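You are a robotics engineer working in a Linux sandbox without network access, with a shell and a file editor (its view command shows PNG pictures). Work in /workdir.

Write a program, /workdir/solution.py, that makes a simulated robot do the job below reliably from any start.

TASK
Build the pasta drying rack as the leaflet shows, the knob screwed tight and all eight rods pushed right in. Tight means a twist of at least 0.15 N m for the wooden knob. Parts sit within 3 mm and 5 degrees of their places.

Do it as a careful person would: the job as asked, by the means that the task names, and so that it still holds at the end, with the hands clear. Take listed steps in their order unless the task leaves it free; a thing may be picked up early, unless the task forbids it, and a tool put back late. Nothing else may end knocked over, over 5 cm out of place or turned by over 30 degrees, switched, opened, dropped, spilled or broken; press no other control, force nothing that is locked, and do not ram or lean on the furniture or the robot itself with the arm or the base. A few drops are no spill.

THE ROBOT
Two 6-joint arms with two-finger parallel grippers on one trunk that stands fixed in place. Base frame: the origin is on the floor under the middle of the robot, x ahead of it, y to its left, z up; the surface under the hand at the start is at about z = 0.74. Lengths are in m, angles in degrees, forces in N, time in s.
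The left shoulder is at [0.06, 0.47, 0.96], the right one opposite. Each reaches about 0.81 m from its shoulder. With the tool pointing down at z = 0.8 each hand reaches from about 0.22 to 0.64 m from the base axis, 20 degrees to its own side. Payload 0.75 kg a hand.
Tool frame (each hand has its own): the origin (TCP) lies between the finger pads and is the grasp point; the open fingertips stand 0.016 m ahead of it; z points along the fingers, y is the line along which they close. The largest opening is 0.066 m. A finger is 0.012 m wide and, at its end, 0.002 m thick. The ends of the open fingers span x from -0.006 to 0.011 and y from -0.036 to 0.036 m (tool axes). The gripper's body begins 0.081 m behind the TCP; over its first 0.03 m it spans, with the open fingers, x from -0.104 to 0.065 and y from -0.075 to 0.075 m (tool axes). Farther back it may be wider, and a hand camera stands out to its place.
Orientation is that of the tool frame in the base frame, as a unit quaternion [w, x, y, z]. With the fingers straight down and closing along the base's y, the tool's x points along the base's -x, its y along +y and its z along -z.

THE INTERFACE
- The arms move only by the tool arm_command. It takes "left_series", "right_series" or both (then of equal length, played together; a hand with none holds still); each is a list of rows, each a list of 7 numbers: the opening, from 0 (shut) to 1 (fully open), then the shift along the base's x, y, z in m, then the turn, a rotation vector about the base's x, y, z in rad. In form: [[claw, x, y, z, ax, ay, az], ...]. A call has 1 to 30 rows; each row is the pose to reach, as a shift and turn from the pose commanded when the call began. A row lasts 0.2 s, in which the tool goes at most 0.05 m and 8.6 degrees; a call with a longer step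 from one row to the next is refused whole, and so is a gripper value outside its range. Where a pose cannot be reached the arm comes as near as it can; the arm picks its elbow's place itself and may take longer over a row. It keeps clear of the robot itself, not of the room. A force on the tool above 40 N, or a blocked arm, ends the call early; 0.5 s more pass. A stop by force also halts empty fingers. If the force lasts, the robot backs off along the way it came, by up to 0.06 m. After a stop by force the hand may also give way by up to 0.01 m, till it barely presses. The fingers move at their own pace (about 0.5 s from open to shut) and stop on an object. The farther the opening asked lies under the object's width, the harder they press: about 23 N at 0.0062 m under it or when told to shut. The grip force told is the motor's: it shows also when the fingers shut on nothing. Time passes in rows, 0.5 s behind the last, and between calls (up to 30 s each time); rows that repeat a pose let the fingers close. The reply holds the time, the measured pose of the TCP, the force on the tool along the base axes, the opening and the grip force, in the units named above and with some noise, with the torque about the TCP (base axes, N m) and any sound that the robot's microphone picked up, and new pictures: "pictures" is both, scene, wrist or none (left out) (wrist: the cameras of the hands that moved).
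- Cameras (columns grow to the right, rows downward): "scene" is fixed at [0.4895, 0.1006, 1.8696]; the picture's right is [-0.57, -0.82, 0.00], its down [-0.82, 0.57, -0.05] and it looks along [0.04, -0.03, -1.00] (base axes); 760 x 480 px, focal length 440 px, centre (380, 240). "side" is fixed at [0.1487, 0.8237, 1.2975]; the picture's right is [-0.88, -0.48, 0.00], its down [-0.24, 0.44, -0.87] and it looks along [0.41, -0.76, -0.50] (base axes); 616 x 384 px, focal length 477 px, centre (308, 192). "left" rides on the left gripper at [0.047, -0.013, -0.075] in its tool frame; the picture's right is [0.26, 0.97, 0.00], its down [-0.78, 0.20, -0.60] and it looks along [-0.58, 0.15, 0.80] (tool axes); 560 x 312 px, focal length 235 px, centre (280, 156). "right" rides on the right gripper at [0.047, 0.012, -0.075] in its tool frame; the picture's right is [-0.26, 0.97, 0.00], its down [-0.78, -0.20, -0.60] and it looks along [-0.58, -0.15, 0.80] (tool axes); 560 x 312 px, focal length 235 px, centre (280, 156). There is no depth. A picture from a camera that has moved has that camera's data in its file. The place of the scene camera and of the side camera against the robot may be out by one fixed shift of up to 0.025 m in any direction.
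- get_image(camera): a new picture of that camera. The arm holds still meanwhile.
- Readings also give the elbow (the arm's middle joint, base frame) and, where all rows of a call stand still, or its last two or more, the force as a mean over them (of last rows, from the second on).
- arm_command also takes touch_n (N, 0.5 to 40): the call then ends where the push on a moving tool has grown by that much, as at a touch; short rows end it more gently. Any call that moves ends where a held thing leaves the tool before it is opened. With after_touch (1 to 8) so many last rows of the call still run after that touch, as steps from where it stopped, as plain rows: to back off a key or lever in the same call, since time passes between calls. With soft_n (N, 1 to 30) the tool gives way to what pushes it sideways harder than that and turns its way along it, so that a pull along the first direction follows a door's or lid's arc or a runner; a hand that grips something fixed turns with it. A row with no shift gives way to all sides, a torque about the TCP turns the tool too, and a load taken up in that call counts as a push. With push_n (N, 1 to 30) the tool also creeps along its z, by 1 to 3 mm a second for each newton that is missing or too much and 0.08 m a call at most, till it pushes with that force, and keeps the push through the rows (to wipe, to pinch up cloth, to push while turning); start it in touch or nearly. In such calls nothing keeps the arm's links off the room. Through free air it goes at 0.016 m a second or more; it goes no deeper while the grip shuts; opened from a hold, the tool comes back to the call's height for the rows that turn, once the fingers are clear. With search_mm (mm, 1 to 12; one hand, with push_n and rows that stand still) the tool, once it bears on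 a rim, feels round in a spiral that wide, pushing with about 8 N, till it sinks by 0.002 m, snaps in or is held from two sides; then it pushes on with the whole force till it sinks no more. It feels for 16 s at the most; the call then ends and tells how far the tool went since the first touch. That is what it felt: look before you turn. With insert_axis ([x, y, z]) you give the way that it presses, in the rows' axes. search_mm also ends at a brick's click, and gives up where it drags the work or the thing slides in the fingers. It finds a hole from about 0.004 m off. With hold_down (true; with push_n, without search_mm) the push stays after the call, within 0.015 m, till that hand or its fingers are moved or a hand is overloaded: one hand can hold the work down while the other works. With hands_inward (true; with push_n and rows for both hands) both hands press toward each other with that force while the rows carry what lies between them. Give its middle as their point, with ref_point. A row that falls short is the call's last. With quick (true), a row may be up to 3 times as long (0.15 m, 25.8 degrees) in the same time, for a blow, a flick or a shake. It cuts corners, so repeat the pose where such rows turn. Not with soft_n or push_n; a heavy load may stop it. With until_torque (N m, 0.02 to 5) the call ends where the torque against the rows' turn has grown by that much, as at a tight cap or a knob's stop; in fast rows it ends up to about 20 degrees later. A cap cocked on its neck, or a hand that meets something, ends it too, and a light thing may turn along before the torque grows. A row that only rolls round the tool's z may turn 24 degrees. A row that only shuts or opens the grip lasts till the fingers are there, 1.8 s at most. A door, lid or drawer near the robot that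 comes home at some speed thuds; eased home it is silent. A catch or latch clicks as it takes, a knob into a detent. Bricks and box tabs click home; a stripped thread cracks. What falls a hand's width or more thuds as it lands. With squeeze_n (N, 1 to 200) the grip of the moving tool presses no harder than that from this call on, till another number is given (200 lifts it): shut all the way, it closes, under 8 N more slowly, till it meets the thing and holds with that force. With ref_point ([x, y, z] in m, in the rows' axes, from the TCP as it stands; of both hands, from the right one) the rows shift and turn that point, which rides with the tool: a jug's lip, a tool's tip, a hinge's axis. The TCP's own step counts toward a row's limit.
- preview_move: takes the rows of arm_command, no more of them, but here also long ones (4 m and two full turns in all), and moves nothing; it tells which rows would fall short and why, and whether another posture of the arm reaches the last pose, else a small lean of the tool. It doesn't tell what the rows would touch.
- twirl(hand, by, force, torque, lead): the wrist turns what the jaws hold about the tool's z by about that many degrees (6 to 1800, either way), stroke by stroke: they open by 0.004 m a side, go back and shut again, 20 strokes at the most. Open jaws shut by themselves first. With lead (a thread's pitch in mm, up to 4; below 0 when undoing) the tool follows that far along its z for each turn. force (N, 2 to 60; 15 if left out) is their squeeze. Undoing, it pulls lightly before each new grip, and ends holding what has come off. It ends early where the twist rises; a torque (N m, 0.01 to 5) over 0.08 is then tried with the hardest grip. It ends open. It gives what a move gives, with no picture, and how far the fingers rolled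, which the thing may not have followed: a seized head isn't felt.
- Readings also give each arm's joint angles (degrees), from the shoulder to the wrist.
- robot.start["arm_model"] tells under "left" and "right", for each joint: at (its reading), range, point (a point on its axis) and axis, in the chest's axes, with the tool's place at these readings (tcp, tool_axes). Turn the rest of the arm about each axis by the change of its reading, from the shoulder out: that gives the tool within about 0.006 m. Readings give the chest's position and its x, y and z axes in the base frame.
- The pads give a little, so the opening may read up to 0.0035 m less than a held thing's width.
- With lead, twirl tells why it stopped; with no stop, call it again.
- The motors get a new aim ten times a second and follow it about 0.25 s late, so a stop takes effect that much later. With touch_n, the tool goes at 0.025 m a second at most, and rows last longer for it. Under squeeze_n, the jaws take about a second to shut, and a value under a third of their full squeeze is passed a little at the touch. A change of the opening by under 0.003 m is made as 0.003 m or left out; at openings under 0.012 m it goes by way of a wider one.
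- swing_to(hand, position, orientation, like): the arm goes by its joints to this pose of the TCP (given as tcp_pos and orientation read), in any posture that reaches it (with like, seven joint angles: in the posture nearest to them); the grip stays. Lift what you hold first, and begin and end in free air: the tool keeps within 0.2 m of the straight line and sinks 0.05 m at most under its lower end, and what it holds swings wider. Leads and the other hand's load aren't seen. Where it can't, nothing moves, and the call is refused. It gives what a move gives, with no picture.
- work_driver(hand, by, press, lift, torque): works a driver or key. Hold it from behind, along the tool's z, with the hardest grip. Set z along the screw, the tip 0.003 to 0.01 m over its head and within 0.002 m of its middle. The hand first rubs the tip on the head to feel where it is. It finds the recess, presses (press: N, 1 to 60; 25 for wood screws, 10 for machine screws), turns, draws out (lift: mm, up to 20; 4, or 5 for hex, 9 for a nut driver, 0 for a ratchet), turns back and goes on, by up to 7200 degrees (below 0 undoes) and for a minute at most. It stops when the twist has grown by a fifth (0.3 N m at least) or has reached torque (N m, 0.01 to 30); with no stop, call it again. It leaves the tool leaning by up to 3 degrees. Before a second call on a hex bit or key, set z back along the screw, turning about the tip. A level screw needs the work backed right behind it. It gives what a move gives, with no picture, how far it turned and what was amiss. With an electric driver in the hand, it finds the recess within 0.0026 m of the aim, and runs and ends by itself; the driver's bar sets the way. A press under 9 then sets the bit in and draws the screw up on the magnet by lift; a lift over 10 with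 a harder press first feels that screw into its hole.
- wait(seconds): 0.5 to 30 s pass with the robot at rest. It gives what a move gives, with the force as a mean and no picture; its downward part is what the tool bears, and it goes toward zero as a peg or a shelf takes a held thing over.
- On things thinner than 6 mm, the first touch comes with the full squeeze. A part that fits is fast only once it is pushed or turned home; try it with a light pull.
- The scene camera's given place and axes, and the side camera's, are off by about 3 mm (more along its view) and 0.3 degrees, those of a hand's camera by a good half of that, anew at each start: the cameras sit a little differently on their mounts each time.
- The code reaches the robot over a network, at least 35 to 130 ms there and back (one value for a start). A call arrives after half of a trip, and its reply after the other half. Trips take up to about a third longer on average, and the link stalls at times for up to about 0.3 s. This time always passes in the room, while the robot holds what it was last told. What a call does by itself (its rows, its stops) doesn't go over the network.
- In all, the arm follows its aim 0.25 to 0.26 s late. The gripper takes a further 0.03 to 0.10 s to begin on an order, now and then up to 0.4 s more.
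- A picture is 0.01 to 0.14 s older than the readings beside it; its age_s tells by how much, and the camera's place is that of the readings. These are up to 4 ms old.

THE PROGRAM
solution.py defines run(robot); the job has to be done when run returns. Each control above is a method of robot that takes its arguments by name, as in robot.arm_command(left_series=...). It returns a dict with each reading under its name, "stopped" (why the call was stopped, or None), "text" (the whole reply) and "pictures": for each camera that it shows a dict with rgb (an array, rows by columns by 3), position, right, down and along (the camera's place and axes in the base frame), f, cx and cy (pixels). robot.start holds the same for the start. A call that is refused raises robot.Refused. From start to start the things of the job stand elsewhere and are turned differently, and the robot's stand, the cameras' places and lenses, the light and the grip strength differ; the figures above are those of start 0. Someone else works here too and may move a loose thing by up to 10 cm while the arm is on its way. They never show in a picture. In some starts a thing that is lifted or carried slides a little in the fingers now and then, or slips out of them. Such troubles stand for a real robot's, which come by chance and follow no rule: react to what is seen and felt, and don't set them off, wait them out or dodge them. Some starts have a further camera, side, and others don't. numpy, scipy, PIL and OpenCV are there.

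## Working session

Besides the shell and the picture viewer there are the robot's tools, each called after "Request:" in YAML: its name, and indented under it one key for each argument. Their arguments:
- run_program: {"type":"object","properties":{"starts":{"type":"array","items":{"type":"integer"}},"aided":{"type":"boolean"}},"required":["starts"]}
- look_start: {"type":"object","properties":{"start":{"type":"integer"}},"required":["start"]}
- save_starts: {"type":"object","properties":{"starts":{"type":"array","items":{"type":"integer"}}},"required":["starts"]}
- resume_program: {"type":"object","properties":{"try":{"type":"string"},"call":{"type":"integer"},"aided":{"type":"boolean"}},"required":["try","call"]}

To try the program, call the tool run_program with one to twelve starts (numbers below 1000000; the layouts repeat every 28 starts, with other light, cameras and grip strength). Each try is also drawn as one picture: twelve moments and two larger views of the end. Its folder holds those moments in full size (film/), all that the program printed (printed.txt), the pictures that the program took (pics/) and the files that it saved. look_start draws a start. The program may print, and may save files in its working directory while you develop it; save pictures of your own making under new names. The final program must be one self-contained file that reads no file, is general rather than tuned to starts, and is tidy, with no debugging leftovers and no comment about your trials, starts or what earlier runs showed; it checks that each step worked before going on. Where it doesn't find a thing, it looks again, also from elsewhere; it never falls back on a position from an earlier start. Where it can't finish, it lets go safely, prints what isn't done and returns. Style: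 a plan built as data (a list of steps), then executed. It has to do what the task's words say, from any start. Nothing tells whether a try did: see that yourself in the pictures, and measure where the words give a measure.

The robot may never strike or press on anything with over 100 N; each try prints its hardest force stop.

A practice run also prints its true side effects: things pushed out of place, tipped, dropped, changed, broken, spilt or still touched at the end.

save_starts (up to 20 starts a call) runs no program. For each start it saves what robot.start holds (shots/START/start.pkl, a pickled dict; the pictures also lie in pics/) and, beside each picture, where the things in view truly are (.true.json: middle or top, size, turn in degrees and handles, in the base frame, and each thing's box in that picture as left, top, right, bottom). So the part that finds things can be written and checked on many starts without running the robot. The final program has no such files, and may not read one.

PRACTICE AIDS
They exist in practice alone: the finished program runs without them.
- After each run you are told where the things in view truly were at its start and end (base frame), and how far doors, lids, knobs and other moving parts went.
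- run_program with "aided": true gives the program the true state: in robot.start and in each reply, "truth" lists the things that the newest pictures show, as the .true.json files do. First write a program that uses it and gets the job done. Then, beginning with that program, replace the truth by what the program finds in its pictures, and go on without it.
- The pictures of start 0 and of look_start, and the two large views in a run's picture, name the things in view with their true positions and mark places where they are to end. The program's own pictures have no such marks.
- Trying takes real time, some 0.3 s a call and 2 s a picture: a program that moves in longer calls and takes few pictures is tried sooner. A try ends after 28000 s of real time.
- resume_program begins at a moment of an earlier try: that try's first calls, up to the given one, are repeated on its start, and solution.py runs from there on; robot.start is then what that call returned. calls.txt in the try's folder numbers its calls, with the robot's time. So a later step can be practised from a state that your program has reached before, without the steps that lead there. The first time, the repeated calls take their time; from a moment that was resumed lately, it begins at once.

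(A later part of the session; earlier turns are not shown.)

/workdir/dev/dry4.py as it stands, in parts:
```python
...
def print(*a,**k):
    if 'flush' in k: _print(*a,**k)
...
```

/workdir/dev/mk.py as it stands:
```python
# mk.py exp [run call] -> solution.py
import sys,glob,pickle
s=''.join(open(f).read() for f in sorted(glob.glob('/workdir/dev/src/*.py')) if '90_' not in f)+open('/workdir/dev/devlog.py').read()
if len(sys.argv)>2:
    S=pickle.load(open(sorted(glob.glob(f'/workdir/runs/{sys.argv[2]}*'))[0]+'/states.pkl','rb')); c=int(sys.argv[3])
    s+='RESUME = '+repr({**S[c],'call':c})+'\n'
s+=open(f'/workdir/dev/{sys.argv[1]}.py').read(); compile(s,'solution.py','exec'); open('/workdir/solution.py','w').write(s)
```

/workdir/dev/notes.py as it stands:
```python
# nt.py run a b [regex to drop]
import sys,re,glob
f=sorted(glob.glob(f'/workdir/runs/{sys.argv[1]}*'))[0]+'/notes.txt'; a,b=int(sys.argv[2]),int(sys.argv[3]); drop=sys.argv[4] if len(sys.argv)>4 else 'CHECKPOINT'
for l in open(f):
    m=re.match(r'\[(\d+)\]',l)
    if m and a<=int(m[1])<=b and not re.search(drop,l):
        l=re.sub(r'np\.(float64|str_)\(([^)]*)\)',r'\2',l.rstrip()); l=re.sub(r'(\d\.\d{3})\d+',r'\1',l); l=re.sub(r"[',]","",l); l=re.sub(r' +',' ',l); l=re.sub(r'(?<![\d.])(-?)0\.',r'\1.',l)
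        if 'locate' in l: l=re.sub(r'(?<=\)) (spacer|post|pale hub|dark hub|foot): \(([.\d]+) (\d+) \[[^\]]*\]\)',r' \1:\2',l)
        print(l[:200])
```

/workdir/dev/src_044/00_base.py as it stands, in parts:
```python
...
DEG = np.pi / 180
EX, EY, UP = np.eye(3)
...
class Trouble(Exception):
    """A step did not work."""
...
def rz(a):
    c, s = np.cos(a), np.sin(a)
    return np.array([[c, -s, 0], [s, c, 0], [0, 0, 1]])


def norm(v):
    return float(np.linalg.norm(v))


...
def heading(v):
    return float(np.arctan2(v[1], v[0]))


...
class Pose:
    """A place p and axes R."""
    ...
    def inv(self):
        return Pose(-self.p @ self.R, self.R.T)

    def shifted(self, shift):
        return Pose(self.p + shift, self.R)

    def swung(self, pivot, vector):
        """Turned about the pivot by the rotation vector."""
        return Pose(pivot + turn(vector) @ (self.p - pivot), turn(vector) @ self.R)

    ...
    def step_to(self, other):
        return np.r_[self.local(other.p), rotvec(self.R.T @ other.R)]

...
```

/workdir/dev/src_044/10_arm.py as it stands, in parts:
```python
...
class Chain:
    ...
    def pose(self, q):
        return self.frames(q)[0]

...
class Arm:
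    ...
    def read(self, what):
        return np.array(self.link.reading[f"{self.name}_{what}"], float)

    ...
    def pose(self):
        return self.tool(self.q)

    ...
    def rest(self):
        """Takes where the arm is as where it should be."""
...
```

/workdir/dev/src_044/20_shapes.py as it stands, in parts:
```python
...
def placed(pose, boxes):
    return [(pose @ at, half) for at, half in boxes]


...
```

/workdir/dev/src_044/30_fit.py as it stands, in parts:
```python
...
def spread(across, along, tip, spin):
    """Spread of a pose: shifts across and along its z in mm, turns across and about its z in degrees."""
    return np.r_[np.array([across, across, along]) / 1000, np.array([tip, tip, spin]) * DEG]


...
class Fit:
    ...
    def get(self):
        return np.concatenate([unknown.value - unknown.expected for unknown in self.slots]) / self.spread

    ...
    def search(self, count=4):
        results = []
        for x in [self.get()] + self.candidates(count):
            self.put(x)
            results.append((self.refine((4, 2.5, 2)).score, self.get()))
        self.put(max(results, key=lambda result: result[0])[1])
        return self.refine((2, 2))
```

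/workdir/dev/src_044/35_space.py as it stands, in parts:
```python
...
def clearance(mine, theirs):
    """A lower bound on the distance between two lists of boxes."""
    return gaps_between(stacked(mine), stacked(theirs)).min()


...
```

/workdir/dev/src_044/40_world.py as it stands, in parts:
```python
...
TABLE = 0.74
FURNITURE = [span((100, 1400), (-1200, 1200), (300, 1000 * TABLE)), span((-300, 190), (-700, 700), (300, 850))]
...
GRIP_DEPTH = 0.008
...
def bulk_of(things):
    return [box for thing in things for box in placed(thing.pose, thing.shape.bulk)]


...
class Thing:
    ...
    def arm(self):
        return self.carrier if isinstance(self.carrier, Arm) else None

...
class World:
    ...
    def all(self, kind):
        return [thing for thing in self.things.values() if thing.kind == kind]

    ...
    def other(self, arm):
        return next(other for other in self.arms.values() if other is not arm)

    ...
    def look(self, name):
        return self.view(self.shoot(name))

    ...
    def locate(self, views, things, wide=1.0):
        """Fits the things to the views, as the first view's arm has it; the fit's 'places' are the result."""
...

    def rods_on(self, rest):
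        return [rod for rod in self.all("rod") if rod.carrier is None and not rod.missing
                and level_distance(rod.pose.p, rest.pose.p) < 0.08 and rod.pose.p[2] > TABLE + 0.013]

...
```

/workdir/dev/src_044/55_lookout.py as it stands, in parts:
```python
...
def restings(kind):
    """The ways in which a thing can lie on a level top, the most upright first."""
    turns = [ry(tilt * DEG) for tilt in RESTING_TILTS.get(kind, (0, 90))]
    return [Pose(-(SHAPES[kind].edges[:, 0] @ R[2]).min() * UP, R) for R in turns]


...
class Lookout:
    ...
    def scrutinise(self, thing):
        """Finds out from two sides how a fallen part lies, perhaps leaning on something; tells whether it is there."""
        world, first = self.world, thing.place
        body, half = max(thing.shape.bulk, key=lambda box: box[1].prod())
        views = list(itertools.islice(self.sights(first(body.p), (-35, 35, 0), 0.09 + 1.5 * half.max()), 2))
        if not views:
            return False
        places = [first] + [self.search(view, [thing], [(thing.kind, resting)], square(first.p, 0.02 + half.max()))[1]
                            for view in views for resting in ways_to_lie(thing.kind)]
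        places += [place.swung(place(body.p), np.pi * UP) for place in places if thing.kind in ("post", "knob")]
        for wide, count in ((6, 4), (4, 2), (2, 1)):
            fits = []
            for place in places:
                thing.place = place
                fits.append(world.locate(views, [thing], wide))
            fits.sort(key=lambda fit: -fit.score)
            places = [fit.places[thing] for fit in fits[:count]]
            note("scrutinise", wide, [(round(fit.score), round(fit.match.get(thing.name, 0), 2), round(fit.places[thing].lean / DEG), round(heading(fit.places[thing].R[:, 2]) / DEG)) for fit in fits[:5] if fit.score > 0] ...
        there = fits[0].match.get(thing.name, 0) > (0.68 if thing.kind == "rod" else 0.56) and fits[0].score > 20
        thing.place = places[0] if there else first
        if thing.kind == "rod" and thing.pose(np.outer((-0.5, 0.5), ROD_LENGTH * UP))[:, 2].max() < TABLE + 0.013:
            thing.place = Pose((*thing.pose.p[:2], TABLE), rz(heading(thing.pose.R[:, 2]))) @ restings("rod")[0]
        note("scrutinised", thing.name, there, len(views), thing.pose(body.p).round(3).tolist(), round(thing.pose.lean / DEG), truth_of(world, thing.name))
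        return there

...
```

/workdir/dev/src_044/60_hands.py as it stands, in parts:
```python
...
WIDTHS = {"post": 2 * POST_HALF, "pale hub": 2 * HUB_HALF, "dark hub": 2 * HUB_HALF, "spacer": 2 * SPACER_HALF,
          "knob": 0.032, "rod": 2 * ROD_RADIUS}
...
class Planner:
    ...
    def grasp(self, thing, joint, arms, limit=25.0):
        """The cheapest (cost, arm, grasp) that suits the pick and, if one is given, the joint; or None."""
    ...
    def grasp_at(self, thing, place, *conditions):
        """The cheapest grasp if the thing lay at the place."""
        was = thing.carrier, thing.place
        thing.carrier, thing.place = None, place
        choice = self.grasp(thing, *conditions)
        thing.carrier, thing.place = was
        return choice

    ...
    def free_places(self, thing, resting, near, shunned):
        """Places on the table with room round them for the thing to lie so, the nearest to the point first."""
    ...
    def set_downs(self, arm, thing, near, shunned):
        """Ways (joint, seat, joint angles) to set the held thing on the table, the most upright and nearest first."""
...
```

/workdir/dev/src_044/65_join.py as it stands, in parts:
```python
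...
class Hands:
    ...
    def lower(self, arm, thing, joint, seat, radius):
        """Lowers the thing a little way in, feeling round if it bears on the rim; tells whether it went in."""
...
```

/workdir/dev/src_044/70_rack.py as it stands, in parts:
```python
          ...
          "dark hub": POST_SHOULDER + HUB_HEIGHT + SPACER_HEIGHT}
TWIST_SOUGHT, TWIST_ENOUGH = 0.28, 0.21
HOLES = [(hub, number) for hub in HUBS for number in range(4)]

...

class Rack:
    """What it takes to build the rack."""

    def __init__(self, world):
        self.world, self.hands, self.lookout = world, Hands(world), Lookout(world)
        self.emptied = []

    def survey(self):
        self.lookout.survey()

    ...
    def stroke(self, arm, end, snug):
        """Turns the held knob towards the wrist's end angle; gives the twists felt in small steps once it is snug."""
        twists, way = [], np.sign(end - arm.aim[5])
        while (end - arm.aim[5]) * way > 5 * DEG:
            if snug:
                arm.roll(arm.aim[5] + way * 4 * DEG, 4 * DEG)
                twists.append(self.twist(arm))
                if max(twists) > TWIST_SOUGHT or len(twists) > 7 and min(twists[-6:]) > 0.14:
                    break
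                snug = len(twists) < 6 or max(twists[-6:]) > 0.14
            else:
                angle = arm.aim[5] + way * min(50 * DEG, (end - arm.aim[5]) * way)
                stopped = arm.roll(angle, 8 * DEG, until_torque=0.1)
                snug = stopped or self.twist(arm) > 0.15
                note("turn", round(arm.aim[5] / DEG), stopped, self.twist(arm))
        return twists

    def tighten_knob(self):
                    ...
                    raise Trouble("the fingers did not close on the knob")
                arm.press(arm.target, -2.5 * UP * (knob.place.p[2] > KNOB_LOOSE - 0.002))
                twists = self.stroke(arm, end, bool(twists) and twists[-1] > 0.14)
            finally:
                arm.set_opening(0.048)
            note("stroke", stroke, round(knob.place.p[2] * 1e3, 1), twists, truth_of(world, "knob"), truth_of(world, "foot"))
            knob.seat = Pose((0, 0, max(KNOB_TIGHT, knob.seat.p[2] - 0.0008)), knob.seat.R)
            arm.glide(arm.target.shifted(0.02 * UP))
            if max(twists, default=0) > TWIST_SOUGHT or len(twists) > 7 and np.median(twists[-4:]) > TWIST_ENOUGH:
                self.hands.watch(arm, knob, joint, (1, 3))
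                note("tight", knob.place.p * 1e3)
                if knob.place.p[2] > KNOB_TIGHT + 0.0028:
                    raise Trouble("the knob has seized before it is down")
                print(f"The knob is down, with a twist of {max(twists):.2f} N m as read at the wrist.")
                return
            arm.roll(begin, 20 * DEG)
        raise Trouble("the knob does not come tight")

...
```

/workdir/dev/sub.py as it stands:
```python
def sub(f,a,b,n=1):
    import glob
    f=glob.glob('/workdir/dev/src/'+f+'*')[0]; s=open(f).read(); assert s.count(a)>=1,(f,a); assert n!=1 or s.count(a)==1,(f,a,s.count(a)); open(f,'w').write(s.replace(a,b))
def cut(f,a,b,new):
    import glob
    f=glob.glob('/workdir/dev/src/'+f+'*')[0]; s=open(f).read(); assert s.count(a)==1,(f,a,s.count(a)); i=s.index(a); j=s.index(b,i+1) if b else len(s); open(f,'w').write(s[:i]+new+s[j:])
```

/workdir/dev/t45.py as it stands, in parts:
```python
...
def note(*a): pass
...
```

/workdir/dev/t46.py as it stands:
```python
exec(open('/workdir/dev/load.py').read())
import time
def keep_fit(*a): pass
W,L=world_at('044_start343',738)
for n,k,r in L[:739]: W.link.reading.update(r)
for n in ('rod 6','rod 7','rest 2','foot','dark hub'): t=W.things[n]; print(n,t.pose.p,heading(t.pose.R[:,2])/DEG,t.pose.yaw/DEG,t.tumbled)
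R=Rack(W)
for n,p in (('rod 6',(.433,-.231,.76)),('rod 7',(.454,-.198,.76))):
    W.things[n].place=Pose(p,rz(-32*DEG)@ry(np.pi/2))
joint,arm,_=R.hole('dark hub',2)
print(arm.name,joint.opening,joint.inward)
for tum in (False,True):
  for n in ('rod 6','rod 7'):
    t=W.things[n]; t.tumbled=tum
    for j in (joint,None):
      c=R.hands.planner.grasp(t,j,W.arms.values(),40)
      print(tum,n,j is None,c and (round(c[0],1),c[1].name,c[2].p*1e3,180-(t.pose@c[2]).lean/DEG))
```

```bash
cd /workdir; cat >> dev/t46.py <<'E'
t=W.things['rod 6']; pl=R.hands.planner
for tum in (True,):
    t.tumbled=tum
    _,a,g=pl.grasp(t,None,W.arms.values(),40)
    was=t.place; t.carrier=a; t.place=g.inv()
    if tum: t.place=t.place.shifted(-0.011*UP)
    near=joint.carrier.pose.p*(1,.5,0)+(0.12,0,TABLE)
    P=pl.free_places(t,restings('rod')[0],near,())
    print(len(P))
    t0=time.process_time()
    for j,seat,ch in pl.set_downs(a,t,near,()):
        c=pl.grasp_at(t,seat,joint,[arm],30.0)
        print(seat.p,round(heading(seat.R[:,2])/DEG),c and round(c[0],1),round(time.process_time()-t0,1))
E
OMP_NUM_THREADS=1 python3 dev/t46.py | tail -28
```

```text
foot [0.32 0.08 0.74] 91.9665193323054 -105.54056564567787 False
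dark hub [0.32 0.08 0.98] 155.97310298561135 28.97226451705485 False
left [0.35 0.09 0.99] [-0.87 -0.48 -0.  ]
False rod 6 False None
False rod 6 True (np.float64(0.0), 'right', array([ -8.35,   0.  , -22.26]), 19.99999999999997)
False rod 7 False None
False rod 7 True (np.float64(0.0), 'right', array([ -8.35,   0.  , -22.26]), 19.99999999999997)
True rod 6 False None
True rod 6 True (np.float64(0.0), 'right', array([-17.5,   0. ,   0. ]), 0.0)
True rod 7 False None
True rod 7 True (np.float64(0.0), 'right', array([-17.5,   0. ,   0. ]), 0.0)
83
[ 0.39 -0.25  0.76] -32 None 0.1
[ 0.41 -0.22  0.76] -32 None 0.1
[ 0.45 -0.15  0.76] -32 None 0.2
[ 0.61 -0.25  0.75] -111 None 0.6
[ 0.58 -0.28  0.75] 45 None 0.6
[ 0.61 -0.28  0.75] 76 None 0.7
[ 0.53 -0.33  0.75] 33 None 0.8
[ 0.61 -0.3   0.75] 44 None 0.8
[ 0.56 -0.33  0.75] -122 None 0.9
[ 0.63 -0.3   0.75] -126 None 0.9
[ 0.53 -0.35  0.75] 26 None 1.0
[ 0.56 -0.35  0.75] 28 None 1.0
[ 0.63 -0.33  0.75] 99 None 1.1
[ 0.31 -0.35  0.75] 125 None 1.1
[ 0.28 -0.35  0.75] 110 None 1.2
[ 0.63 -0.35  0.75] 147 None 1.2
```

```bash
cd /workdir; cat > dev/t47.py <<'E'
src=open('/workdir/dev/t46.py').read().split("for tum in (False,True)")[0]
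exec(src)
print({n:t.pose.p.round(2).tolist() for n,t in W.things.items() if t.carrier is None})
t=W.things['rod 6']; pl=R.hands.planner
t.tumbled=True
_,a,g=pl.grasp(t,None,W.arms.values(),40)
t.carrier=a; t.place=g.inv().shifted(-0.011*UP)
near=joint.carrier.pose.p*(1,.5,0)+(0.12,0,TABLE)
def free_places(thing, resting, near, shunned):
        world = W
        others = [other for other in world.things.values() if other is not thing and not other.arm and other.kind!='leaflet']
        boxes = [*shunned, *FURNITURE[1:], *bulk_of(others)]
        low, high = sorted(rest.pose.p[1] for rest in world.all("rest"))
        places = [Pose((x, y, TABLE), rz(pl.random.uniform(-np.pi, np.pi))) @ resting
                  for x in np.arange(0.28, 0.66, 0.025) for y in np.arange(low - 0.15, high + 0.15, 0.025)]
        places = [place for place in places if clearance(placed(place, thing.shape.bulk), boxes) > 0.025]
        return sorted(places, key=lambda place: norm(place.p - near))
pl.free_places=free_places
t0=time.process_time()
for j,seat,ch in pl.set_downs(a,t,near,()):
        c=pl.grasp_at(t,seat,joint,[arm],30.0)
        print(seat.p,round(heading(seat.R[:,2])/DEG),c and round(c[0],1),round(time.process_time()-t0,1), round(clearance(placed(seat,t.shape.bulk),bulk_of([W.things['leaflet']])),3))
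E
OMP_NUM_THREADS=1 python3 dev/t47.py | tail -28
```

```text
dark hub [0.32 0.08 0.98] 155.97310298561135 28.97226451705485 False
left [0.35 0.09 0.99] [-0.87 -0.48 -0.  ]
{'leaflet': [0.74, 0.15, 0.74], 'foot': [0.32, 0.08, 0.74], 'rest 1': [0.47, 0.37, 0.74], 'rest 2': [0.42, -0.2, 0.74], 'rod 6': [0.43, -0.23, 0.76], 'rod 7': [0.45, -0.2, 0.76], 'holder': [0.66, 0.32, 0.74]}
[ 0.56 -0.15  0.75] 145 None 0.6 0.08
[ 0.28 -0.2   0.75] -97 None 0.8 0.08
[ 0.58 -0.23  0.75] -87 None 0.9 0.08
[ 0.61 -0.23  0.75] -127 None 1.0 0.08
[ 0.61 -0.25  0.75] 36 None 1.0 0.08
[ 0.56 -0.28  0.75] 39 None 1.1 0.08
[ 0.58 -0.28  0.75] -69 None 1.2 0.08
[ 0.28 -0.28  0.75] -92 None 1.2 0.08
[ 0.58 -0.3   0.75] 10 None 1.3 0.08
[ 0.31 -0.3   0.75] -64 None 1.4 0.08
[ 0.53 -0.33  0.75] 40 None 1.4 0.08
[ 0.61 -0.3   0.75] -88 None 1.5 0.08
[ 0.56 -0.33  0.75] -2 None 1.6 0.08
[ 0.63 -0.3   0.75] 136 None 1.6 0.08
[ 0.58 -0.33  0.75] 25 None 1.7 0.08
[ 0.46 -0.35  0.75] -116 None 1.7 0.08
[ 0.31 -0.33  0.75] -76 None 1.8 0.08
[ 0.48 -0.35  0.75] -128 None 1.8 0.08
[ 0.51 -0.35  0.75] 56 None 1.9 0.08
[ 0.61 -0.33  0.75] -104 None 1.9 0.08
[ 0.53 -0.35  0.75] -104 None 2.0 0.08
[ 0.56 -0.35  0.75] -70 None 2.0 0.08
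[ 0.33 -0.35  0.75] -13 None 2.1 0.08
[ 0.63 -0.33  0.75] 153 None 2.2 0.08
[ 0.58 -0.35  0.75] -127 None 2.2 0.08
```

```bash
cd /workdir/dev; PYTHONPATH=. python3 - <<'E'
from sub import *
sub('40','''    def rods_on(self, rest):''','''    def find_in_hand(self, thing):
        """Looks with both hands' cameras for a held thing that may have swung and slid far in the fingers."""
        views, first, fits = [self.look(arm.name) for arm in (thing.arm, self.other(thing.arm))], thing.place, []
        for angle, slide in itertools.product(range(-60, 61, 15), (-0.004, 0.008)):
            thing.place = first.swung(GRIP_DEPTH * UP, angle * DEG * EY).shifted(slide * UP)
            fits.append(self.locate(views, [thing], 4))
        best = max(fits, key=lambda fit: fit.score)
        thing.place = best.places[thing] if best.match.get(thing.name, 0) > 0.65 else first
        note("in hand", thing.name, round(best.score), best.match, first.step_to(thing.place) / spread(1, 1, 1, 1))

    def rods_on(self, rest):''')
sub('65','''            if not views:
                raise Trouble(f"the {thing.name} and its place''','''            if not views:
                self.world.find_in_hand(thing)
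                raise Trouble(f"the {thing.name} and its place''')
E
cd ..; grep -n "STOP\|TROUBLE" runs/044_start332/notes.txt | cut -c1-200; cat dev/src/10_arm.py | sed -n 60,255p
```

```text
261:[378] STOP arm_command stopped in row 6 (right hand): the torque grew by the amount asked; the commanded pose is now the measured one
263:[390] STOP arm_command stopped in row 1 (right hand): the held thing left the tool; the commanded pose is now the measured one
264:[392] TROUBLE the right arm was stopped in row 1 (right hand): the held thing left the tool; the commanded pose is now the measured one 
269:[415] STOP arm_command stopped in row 3 (right hand): the torque grew by the amount asked; the commanded pose is now the measured one
271:[421] STOP arm_command stopped in row 2 (right hand): the held thing left the tool; the commanded pose is now the measured one
272:[423] TROUBLE the right arm was stopped in row 2 (right hand): the held thing left the tool; the commanded pose is now the measured one 
277:[446] STOP arm_command stopped in row 3 (right hand): the torque grew by the amount asked; the commanded pose is now the measured one
        return q if np.all(q > self.low) and np.all(q < self.high) else None

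    def slack(self, q):
        """How far each joint sags under the arm's weight, and half the width of its friction band."""
        pose, points, axes = self.frames(q)
        centres = np.array([0.3 * points[1] + 0.7 * points[2], (points[2] + points[3]) / 2,
                            points[3] + 0.09 * pose.R[:, 2]])
        weights = np.outer([7.8, 6.9, 8.8], -UP)
        shoulder = np.cross(centres - points[1], weights).sum(0) @ axes[1]
        elbow = np.cross(centres[1:] - points[2], weights[1:]).sum(0) @ axes[2]
        sag = np.array([0, 0.19 * shoulder, 0.09 * elbow, 0, 0.05, 0])
        band = np.array([0.17, 0.6 + 0.08 * abs(shoulder), 0.45, 0.42, 0.25, 0.35])
        return sag * DEG, band * DEG


class Arm:
    """One arm, moved in true coordinates: its joints' zero errors, sag and friction are allowed for."""

    def __init__(self, link, hand):
        self.link, self.name = link, hand
        self.chain = Chain(link.reading, hand)
        self.zero = np.zeros(6)
        self.shift = np.zeros(3)
        self.trim = {1: np.zeros(6), -1: np.zeros(6)}
        self.command = self.read_pose()
        self.grip = 1.0
        self.force = np.zeros(3)
        self.aim = self.q

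    def read(self, what):
        return np.array(self.link.reading[f"{self.name}_{what}"], float)

    def read_q(self):
        q = self.read("joint angles")[MOVING_JOINTS] * DEG
        place = self.read("tcp_pos")
        J = self.chain.jacobian(q, place)[:3]
        return q + J.T @ np.linalg.solve(J @ J.T + 0.01 * np.eye(3), place - self.chain.pose(q).p)

    def read_pose(self):
        return self.chain.pose(self.read_q())

    @property
    def q(self):
        return self.read_q() + self.zero

    @property
    def pose(self):
        return self.tool(self.q)

    @property
    def target(self):
        return self.tool(self.aim)

    @property
    def opening(self):
        return float(self.read("opening"))

    def tool(self, q):
        return self.chain.pose(q).shifted(self.shift)

    def correct(self, errors):
        """Takes in newly found errors of the joints' zeros and of the arm's place."""
        self.zero, self.aim, self.shift = self.zero + errors[:6], self.aim + errors[:6], self.shift + errors[6:]

    def rest(self):
        """Takes where the arm is as where it should be."""
        self.force, self.aim = np.zeros(3), self.q
        pose, like = self.chain.pose(self.lead(self.aim, np.zeros(6))), np.insert(self.read_q() / DEG, 2, 0.0)
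        x, y, z, w = Rotation.from_matrix(pose.R).as_quat().tolist()
        try:
            self.link.call("swing_to", hand=self.name, position=pose.p.tolist(), orientation=[w, x, y, z],
                           like=like.tolist())
            self.command = pose
        except Trouble:
            self.command = self.read_pose()

    def posture(self, pose):
        return self.chain.posture(pose.shifted(-self.shift))

    def solve(self, pose):
        q = self.posture(pose)
        if q is None:
            raise Trouble(f"the {self.name} hand cannot reach there")
        return q

    def lead(self, q, way):
        """The joint command that brings the joints to q when they come in the given directions."""
        sag, band = self.chain.slack(q)
        trim = np.where(way > 0, self.trim[1], np.where(way < 0, self.trim[-1], (self.trim[1] + self.trim[-1]) / 2))
        strain = self.force @ self.chain.jacobian(q, self.chain.pose(q).p)[:3] / STIFFNESS if self.force.any() else 0
        return q - self.zero - sag + way * band + trim + strain

    def play(self, rows, **options):
        """Plays rows with this hand; gives why they were stopped, or None."""
        return self.link.call("arm_command", **{self.name + "_series": rows}, **options)["stopped"]

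    def send(self, commands, **options):
        """Plays joint commands as rows, in as many calls as they need; tells whether a torque ended them."""
        rows, last = [], self.command
        for pose in map(self.chain.pose, commands):
            step = last.step_to(pose)
            rolling = norm(step[:3]) < 1e-6 and norm(step[3:5]) < 1e-6
            count = int(max(norm(step[:3]) / 0.048, norm(step[3:]) / ((23 if rolling else 8.3) * DEG))) + 1
            rows += [last.towards(pose, (i + 1) / count) for i in range(count)]
            last = pose
        while rows:
            part, rows = rows[:30], rows[30:]
            series = [[self.grip, *(pose.p - self.command.p), *rotvec(pose.R @ self.command.R.T)] for pose in part]
            stop = self.play(np.array(series).tolist(), **options)
            self.command = part[-1]
            if stop:
                self.rest()
                if "torque" in stop and options:
                    return True
                raise Trouble(f"the {self.name} arm was {stop}")
        return False

    def follow(self, path, free=True):
        """Goes through the true joint angles of the path and comes to rest inside the friction band."""
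        commands, way, last = [], np.zeros(6), self.q if free else self.aim
        turned = last
        for q in path:
            ahead = np.where(np.abs(q - last) > 0.03 * DEG, np.sign(q - last), way)
            turned, way, last = np.where(ahead == way, turned, last), ahead, q
            commands.append(self.lead(q, way))
        self.aim = path[-1]
        self.send(commands + commands[-1:] * 2 + [self.lead(self.aim, np.zeros(6))])
        servo_log(self, path, way, turned, free)
        miss = np.clip(self.aim - self.q, -0.5 * DEG, 0.5 * DEG) * free * (np.abs(self.aim - turned) > 0.7 * DEG)
        for side in (1, -1):
            self.trim[side] = np.clip(self.trim[side] + 0.4 * miss * (way == side), -0.7 * DEG, 0.7 * DEG)

    def line(self, pose, pace):
        """Joint angles along the straight way to the pose."""
        begin = self.target
        step = begin.step_to(pose)
        count = int(max(norm(step[:3]) / pace, norm(step[3:]) / (pace * 5))) + 1
        path = [self.solve(begin.towards(pose, (i + 1) / count)) for i in range(count)]
        if np.abs(np.diff([self.aim] + path, axis=0)).max() > 45 * DEG:
            raise Trouble(f"the {self.name} arm cannot go straight there")
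        return path

    def glide(self, pose, pace=0.01):
        self.force = np.zeros(3)
        self.follow(self.line(pose, pace))

    def press(self, pose, force=(0, 0, 0), pace=0.003):
        """Glides while in touch with something, leaning on it with the force."""
        self.force = np.array(force, float)
        self.follow(self.line(pose, pace), free=False)

    def settle(self, pose, within, way=None, point=(0, 0, 0), tries=4):
        """Comes to the pose along the way, with a new run-up while the tool's point ends too far to the side."""
        level = way is not None and abs(way[2]) < 0.5
        run_up = -0.015 * pose.R[:, 2] if way is None else 0.008 * UP - 0.015 * way
        run_up *= next((share for share in (1, 0.6) if self.posture(pose.shifted(share * run_up)) is not None), 0.3)
        way = pose.R[:, 2] if way is None else way
        for attempt in range(tries):
            if attempt or norm(self.target.p - pose.p) < 0.008:
                if level:
                    self.glide(self.target.shifted(-0.019 * way))
                self.glide(pose.shifted(run_up))
            self.glide(pose, 0.005)
            miss = self.pose(point) - pose(point)
            if norm(np.cross(miss, way)) < within and abs(miss @ way) < 2.5 * within:
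                break
        note("settle", attempt, miss * 1e3)

    def roll(self, angle, pace, **options):
        """Turns the last joint alone to the angle; tells whether a torque ended the turn."""
        way = np.r_[np.zeros(5), np.sign(angle - self.aim[5])]
        angles = np.linspace(self.aim[5], angle, int(abs(angle - self.aim[5]) / pace) + 2)[1:]
        path = [np.r_[self.aim[:5], each] for each in angles]
        self.aim = path[-1]
        return self.send([self.lead(q, way) for q in path], **options)

    def set_opening(self, width):
        self.grip = float(np.clip(width / FULL_OPENING, 0, 1))
        if self.play([[self.grip, 0, 0, 0, 0, 0, 0]] * 2):
            self.rest()


class Link:
    """The robot, with its newest readings."""

    def __init__(self, robot):
        self.robot = robot
        self.reading = dict(robot.start)

    def call(self, control, **arguments):
        try:
            reply = getattr(self.robot, control)(**arguments)
        except self.robot.Refused as refusal:
            raise Trouble(f"{control} was refused: {refusal}") from None
        self.reading.update(reply)
        return reply
```

```bash
cd /workdir; python3 dev/notes.py 044_start332 355 470 | cut -c1-220; python3 - <<'E'
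import pickle
L=pickle.load(open('/workdir/runs/044_start332/log.pkl','rb'))
for i in list(range(374,393))+list(range(412,424)):
    n,k,r=L[i]
    print(i,n,r.get('right_opening'),r.get('right_gripper_force'),r.get('right_moment'),r.get('right_joint angles',[0]*7)[-1],r.get('right_tcp_pos'),(r.get('stopped') or '')[:40], [l for l in r['text'].split('\n') if 'sound' in l.lower() or 'hear' in l.lower()])
E
grep -c "held thing left" runs/04*/notes.txt runs/03[6-9]*/notes.txt | grep -v ":0"
```

```text
[355] stroke 5 241.3 [] ([.32 -.076 1.019] -84.0 0) ([.32 -.076 .752] -26.0 0)
[359] locate [right left] 1 {knob: (.64 120 [.2 .0 -.8 .4 -.0 .0]) dark hub:.71 spacer:.93 pale hub:.75 post:.94 foot:.87}
[360] settle 0 [-.65 -.22 .86]
[363] turn -97 False .05
[364] turn -47 False .05
[365] turn 3 False .04
[366] turn 53 False .02
[367] turn 103 False .0
[368] turn 153 False .0
[369] stroke 6 240.5 [] ([.32 -.076 1.019] -23.0 0) ([.32 -.076 .752] -26.0 0)
[373] locate [right left] 1 {knob: (.62 115 [-.4 -.0 -.7 -.8 .2 .0]) dark hub:.76 spacer:.92 pale hub:.71 post:.91 foot:.86}
[374] settle 0 [.22 .15 .65]
[377] turn -97 False .1
[378] STOP arm_command stopped in row 6 (right hand): the torque grew by the amount asked; the commanded pose is now the measured one
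[379] turn -63 True .03
[390] STOP arm_command stopped in row 1 (right hand): the held thing left the tool; the commanded pose is now the measured one
[392] TROUBLE the right arm was stopped in row 1 (right hand): the held thing left the tool; the commanded pose is now the measured one
[402] review foot 1.62
[405] vantage left 3.0 ([.0 .0] False -4 248 .0 False)
[411] locate [right left] 1 {knob: (.66 112 [.3 -.1 -.3 1.3 -1.0 -.0]) dark hub:.71 spacer:.94 pale hub:.82 post:.69 foot:.87}
[412] settle 0 [ .22 -.23 1.53]
[415] STOP arm_command stopped in row 3 (right hand): the torque grew by the amount asked; the commanded pose is now the measured one
[416] turn -144 True .04
[421] STOP arm_command stopped in row 2 (right hand): the held thing left the tool; the commanded pose is now the measured one
[423] TROUBLE the right arm was stopped in row 2 (right hand): the held thing left the tool; the commanded pose is now the measured one
[433] review foot 1.64
[436] vantage left 2.5 ([.0 .0] False -4 193 .0 False)
[442] locate [right left] 1 {knob: (.69 120 [-.1 -.0 -.1 -.4 .3 .0]) dark hub:.7 spacer:.92 pale hub:.78 post:0 foot:.94}
[443] settle 0 [-.53 .31 2.36]
[446] STOP arm_command stopped in row 3 (right hand): the torque grew by the amount asked; the commanded pose is now the measured one
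[447] turn -144 True .0
[449] stroke 0 239.4 [.3] ([.319 -.076 1.018] -102.0 0) ([.319 -.076 .752] -27.0 0)
[452] locate [right left] 1 {knob: (.65 122 [.1 .0 .1 .1 -.1 -.0]) dark hub:.73 spacer:.93 pale hub:.77 post:.25 foot:.96}
[452] tight [ -.11 .5 239.48]
[452] STEP push rod 1 into the pale hub 901.6 101
[452] lasting {rod 1: 8 rod 2: 8 rod 3: 8 rod 4: 8 rod 5: 5 rod 6: 8 rod 7: 8 rod 8: 8}
[452] fetch rod 1 .0 left [ -8.37 -. -22.26] 20
[455] rest rest 1 [.5 -.0 -.9 -.3 -.0 .1] {rod 2: .92 rod 1: .82 rod 4: .74 rod 3: .94}
[455] locate [left] 1.5 {rod 1: (.85 71 [1.2 .4 .1 .0 -.0 -.0]) rod 2: (.96 34 [.0 -.2 .1 -.0 .0 -.0]) rod 3: (.95 41 [.1 -.7 .0 -.0 .0 -.1]) rod 4: (.77 38 [.7 -1.2 -.1 -.0 .0 -.3])}
[455] ends rod 1 -1 .1 False
[456] settle 0 [ 1.63 -.1 -2.2 ]
[457] locate [left] 1.5 {rod 1: (.83 70 [.6 .5 .2 -.0 .0 -.1]) rod 2: (.97 29 [-.0 .0 .1 .0 .0 -.1]) rod 3: (.98 37 [.1 -.6 .0 -.0 .0 .0]) rod 4: (.72 20 [.2 -1.0 -.2 .0 -.0 .2])}
[457] ends rod 1 -1 .0 False
[460] settle 1 [-.38 -.61 -1.67]
[461] locate [left] .7 {rod 1: (.76 66 [.4 .1 -.4 .0 -.0 .0]) rod 2: (.96 22 [.0 -.0 -.3 -.0 .0 -.1]) rod 3: (.93 22 [.1 -.6 -.6 .0 -.0 .1]) rod 4: (.06 0 [.0 -.0 -.0 .0 -.0 .0])}
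[462] closed rod 1 10.9 20.5 [-.13 -.36 -1.08] ([.457 .259 .76] -80.0 90)
[464] locate [left] 1.0 {rod 1: (.82 39 [-.4 -.5 .4 .0 -1.0 .0])}
[466] vantage right 5.6 ([.0 .0 .4] 82 -5 222 .0 False)
[470] locate [left right] 1 {rod 1: (.62 78 [-.3 .2 1.1 -.2 .9 -.4]) pale hub:.76 dark hub:.71 spacer:.83 knob: (.55 18 [.5 .1 -.7 -.1 -1.0 .0]) post:.89 foot:.97}
[470] locate [left right] 4 {rod 1: (.62 78 [-.4 .2 1.2 -.2 .9 -.4]) pale hub:.77 dark hub:.71 spacer:.83 knob: (.56 18 [.5 .1 -.8 -.1 -.9 .0]) post:.89 foot:.97}
[470] locate [left right] 9 {rod 1: (.62 77 [-.4 .2 1.2 -.2 .9 -.4]) pale hub:.77 dark hub:.71 spacer:.83 knob: (.54 18 [.5 .0 -.8 -.1 -1.0 .0]) post:.89 foot:.97}
[470] ends rod 1 0 .0 False
[470] misfit 24.3 6.7 2.1 41 ([.386 .045 .939] -28.0 90) ([.319 -.076 .88] 152.0 0)
374 arm_command 0.0484 0.1 [0.03, 0.0, 0.0] -150.0 [0.3214, -0.0774, 1.0324]  []
375 arm_command 0.0311 20.2 [-0.06, 0.06, 0.02] -150.0 [0.3214, -0.0774, 1.0324]  []
376 arm_command 0.0311 20.4 [-0.13, 0.04, -0.04] -150.0 [0.3214, -0.0774, 1.0324]  []
377 arm_command 0.0311 20.6 [-0.14, 0.1, 0.1] -100.2 [0.3216, -0.0775, 1.0324]  []
378 arm_command 0.0308 19.9 [0.0, 0.17, -0.03] -65.3 [0.3217, -0.0776, 1.0324] stopped in row 6 (right hand): the torqu []
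379 swing_to 0.0308 19.9 [0.1, -0.08, 0.03] -65.3 [0.3216, -0.0776, 1.0325]  []
380 arm_command 0.0308 19.6 [0.21, -0.15, 0.26] -62.3 [0.3215, -0.0778, 1.0326]  []
381 arm_command 0.0308 19.7 [0.2, -0.14, 0.27] -58.4 [0.321, -0.0779, 1.0329]  []
382 arm_command 0.0308 19.8 [0.17, -0.13, 0.08] -53.9 [0.3211, -0.0783, 1.033]  []
383 arm_command 0.0302 20.4 [0.21, -0.15, 0.13] -49.6 [0.3211, -0.0787, 1.033]  []
384 arm_command 0.0302 20.0 [-0.26, 0.27, 0.17] -46.1 [0.3219, -0.0783, 1.0332]  []
385 arm_command 0.0272 19.8 [0.23, -0.03, 0.04] -41.5 [0.3225, -0.0787, 1.0336]  []
386 arm_command 0.0258 19.9 [0.04, 0.0, 0.22] -38.0 [0.3221, -0.0793, 1.0341]  []
387 arm_command 0.0252 20.2 [0.17, -0.1, 0.13] -34.0 [0.3211, -0.0798, 1.0344]  []
388 arm_command 0.023 20.4 [-0.07, -0.02, 0.17] -30.1 [0.321, -0.0795, 1.0349]  []
389 arm_command 0.0218 19.2 [-0.23, 0.12, 0.27] -26.2 [0.3207, -0.0793, 1.0352]  []
390 arm_command 0.0 15.4 [0.21, -0.06, 0.01] -21.2 [0.3216, -0.0806, 1.0379] stopped in row 1 (right hand): the held  []
391 swing_to 0.0 15.5 [0.16, -0.13, -0.05] -21.2 [0.3215, -0.0813, 1.038]  []
392 arm_command 0.0476 0.1 [-0.18, 0.04, 0.02] -21.3 [0.3224, -0.0821, 1.0391]  []
412 arm_command 0.0476 0.2 [-0.11, 0.07, -0.03] -149.9 [0.3207, -0.0784, 1.0342]  []
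413 arm_command 0.0305 19.8 [-0.1, -0.19, 0.0] -149.9 [0.3208, -0.0782, 1.0342]  []
414 arm_command 0.0305 19.8 [-0.08, -0.18, 0.01] -149.9 [0.3208, -0.0782, 1.0342]  []
415 arm_command 0.0305 20.5 [0.16, -0.12, -0.15] -146.3 [0.3207, -0.0779, 1.0344] stopped in row 3 (right hand): the torqu []
416 swing_to 0.0302 19.5 [0.08, -0.05, 0.04] -146.4 [0.3206, -0.0781, 1.0344]  []
417 arm_command 0.0302 20.0 [0.1, -0.03, 0.1] -142.6 [0.3207, -0.0781, 1.0345]  []
418 arm_command 0.0297 20.0 [0.13, -0.06, 0.12] -138.7 [0.3207, -0.078, 1.0346]  []
419 arm_command 0.0294 19.7 [-0.09, 0.09, 0.18] -135.1 [0.3208, -0.078, 1.0346]  []
420 arm_command 0.0238 20.0 [0.1, -0.05, 0.22] -131.2 [0.3216, -0.0779, 1.0347]  []
421 arm_command 0.0 14.8 [-0.04, 0.11, 0.0] -126.4 [0.3268, -0.081, 1.0371] stopped in row 2 (right hand): the held  []
422 swing_to 0.0 14.2 [0.12, -0.08, -0.01] -126.4 [0.3269, -0.081, 1.0372]  []
423 arm_command 0.0484 0.0 [0.11, -0.14, 0.0] -126.4 [0.3269, -0.081, 1.0374]  []
runs/040_start284/notes.txt:2
runs/040_start287/notes.txt:2
runs/041_start296/notes.txt:2
runs/041_start297/notes.txt:2
runs/041_start303/notes.txt:3
runs/041_start304/notes.txt:2
runs/043_start325/notes.txt:2
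runs/043_start329/notes.txt:2
runs/043_start330/notes.txt:4
runs/043_start333/notes.txt:2
runs/044_start332/notes.txt:4
runs/044_start340/notes.txt:6
runs/044_start342/notes.txt:2
runs/036_start238/notes.txt:2
runs/036_start243/notes.txt:5
runs/036_start244/notes.txt:2
runs/036_start245/notes.txt:2
runs/037_start250/notes.txt:2
runs/037_start256/notes.txt:2
runs/037_start257/notes.txt:2
runs/038_start261/notes.txt:2
runs/038_start269/notes.txt:2
runs/038_start271/notes.txt:2
runs/039_start273/notes.txt:2
```

```bash
cd /workdir; grep -h "\] stroke" runs/04[034]*/notes.txt runs/039*/notes.txt | grep -v "\[\] (" | python3 -c "
import sys,re
for l in sys.stdin:
    l=re.sub(r'np\.float64\(([^)]*)\)',r'\1',l)
    print(re.search(r'stroke \d+ [\d.]+ (\[[^\]]*\])',l)[1].replace('0.','.').replace(',',''),end=' ')
"
```

```text
[.31] [.22 .39] [.14 .4] [.25 .23 .2 .13 .12 .23 .29] [.29] [.27 .37] [.36] [.25 .34] [.27 .39] [.29] [.3] [.24 .35] [.28 .32] [.28 .35] [.35] [.31] [.3] [.22 .3] [.18 .29] [.26 .45] [.23 .37] [.2 .41] [.31] [.3] [.21 .36] [.36] [.27 .21 .19 .16 .19 .24 .34] [.28 .25 .39] [.31] [.3] [.24 .32] [.36] [.09 .37] [.31] [.19 .39] [.25 .31] [.29] [.32] [.25 .28 .32] [.29] [.27 .35] [.29] [.36] [.29] [.2 .27 .32] [.27 .27 .29] [.21 .13 .2 .31] 
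```

```bash
cd /workdir/dev; PYTHONPATH=. python3 - <<'E'
from sub import *
sub('70','TWIST_SOUGHT, TWIST_ENOUGH = 0.28, 0.21\n','TWISTS_NEEDED = {0.28: 1, 0.25: 2, 0.21: 4}\n')
sub('70','''class Rack:
''','''def tight(twists):
    """Whether enough of the twists read lie well over the 0.15 N m asked for, as the wrist's friction shows in them."""
    return any(sum(twist > level for twist in twists) >= count for level, count in TWISTS_NEEDED.items())


class Rack:
''')
sub('70','''                if max(twists) > TWIST_SOUGHT or len(twists) > 7 and min(twists[-6:]) > 0.14:
''','''                slipping = arm.opening < WIDTHS["knob"] - 0.004 or len(twists) > 7 and min(twists[-6:]) > 0.14
                if tight(twists) or slipping:
''')
sub('70','''            if max(twists, default=0) > TWIST_SOUGHT or len(twists) > 7 and np.median(twists[-4:]) > TWIST_ENOUGH:
''','''            if tight(twists):
''')
E
cd ..; python3 - <<'E'
import pickle,glob,re
# openings while holding the knob at the last stroke
for d in sorted(glob.glob('/workdir/runs/044_*')):
    t=open(d+'/notes.txt').read()
    c=[int(m[1]) for m in re.finditer(r'\[(\d+)\] turn',t)]
    L=pickle.load(open(d+'/log.pkl','rb'))
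    o=[max((L[i][2]['left_gripper_force'],L[i][2]['left_opening']),(L[i][2]['right_gripper_force'],L[i][2]['right_opening']))[1] for i in c]
    print(d[-3:],min(o),max(o))
E
rm -rf dev/src_045; cp -r dev/src dev/src_045; python3 dev/mk.py full
```

```text
332 0.0302 0.0311
334 0.03 0.0308
335 0.0304 0.0307
336 0.0304 0.031
337 0.0303 0.0309
338 0.0302 0.0307
339 0.0302 0.0307
340 0.0303 0.0309
341 0.0304 0.0308
342 0.0306 0.0308
343 0.0303 0.0307
344 0.0303 0.0308
```

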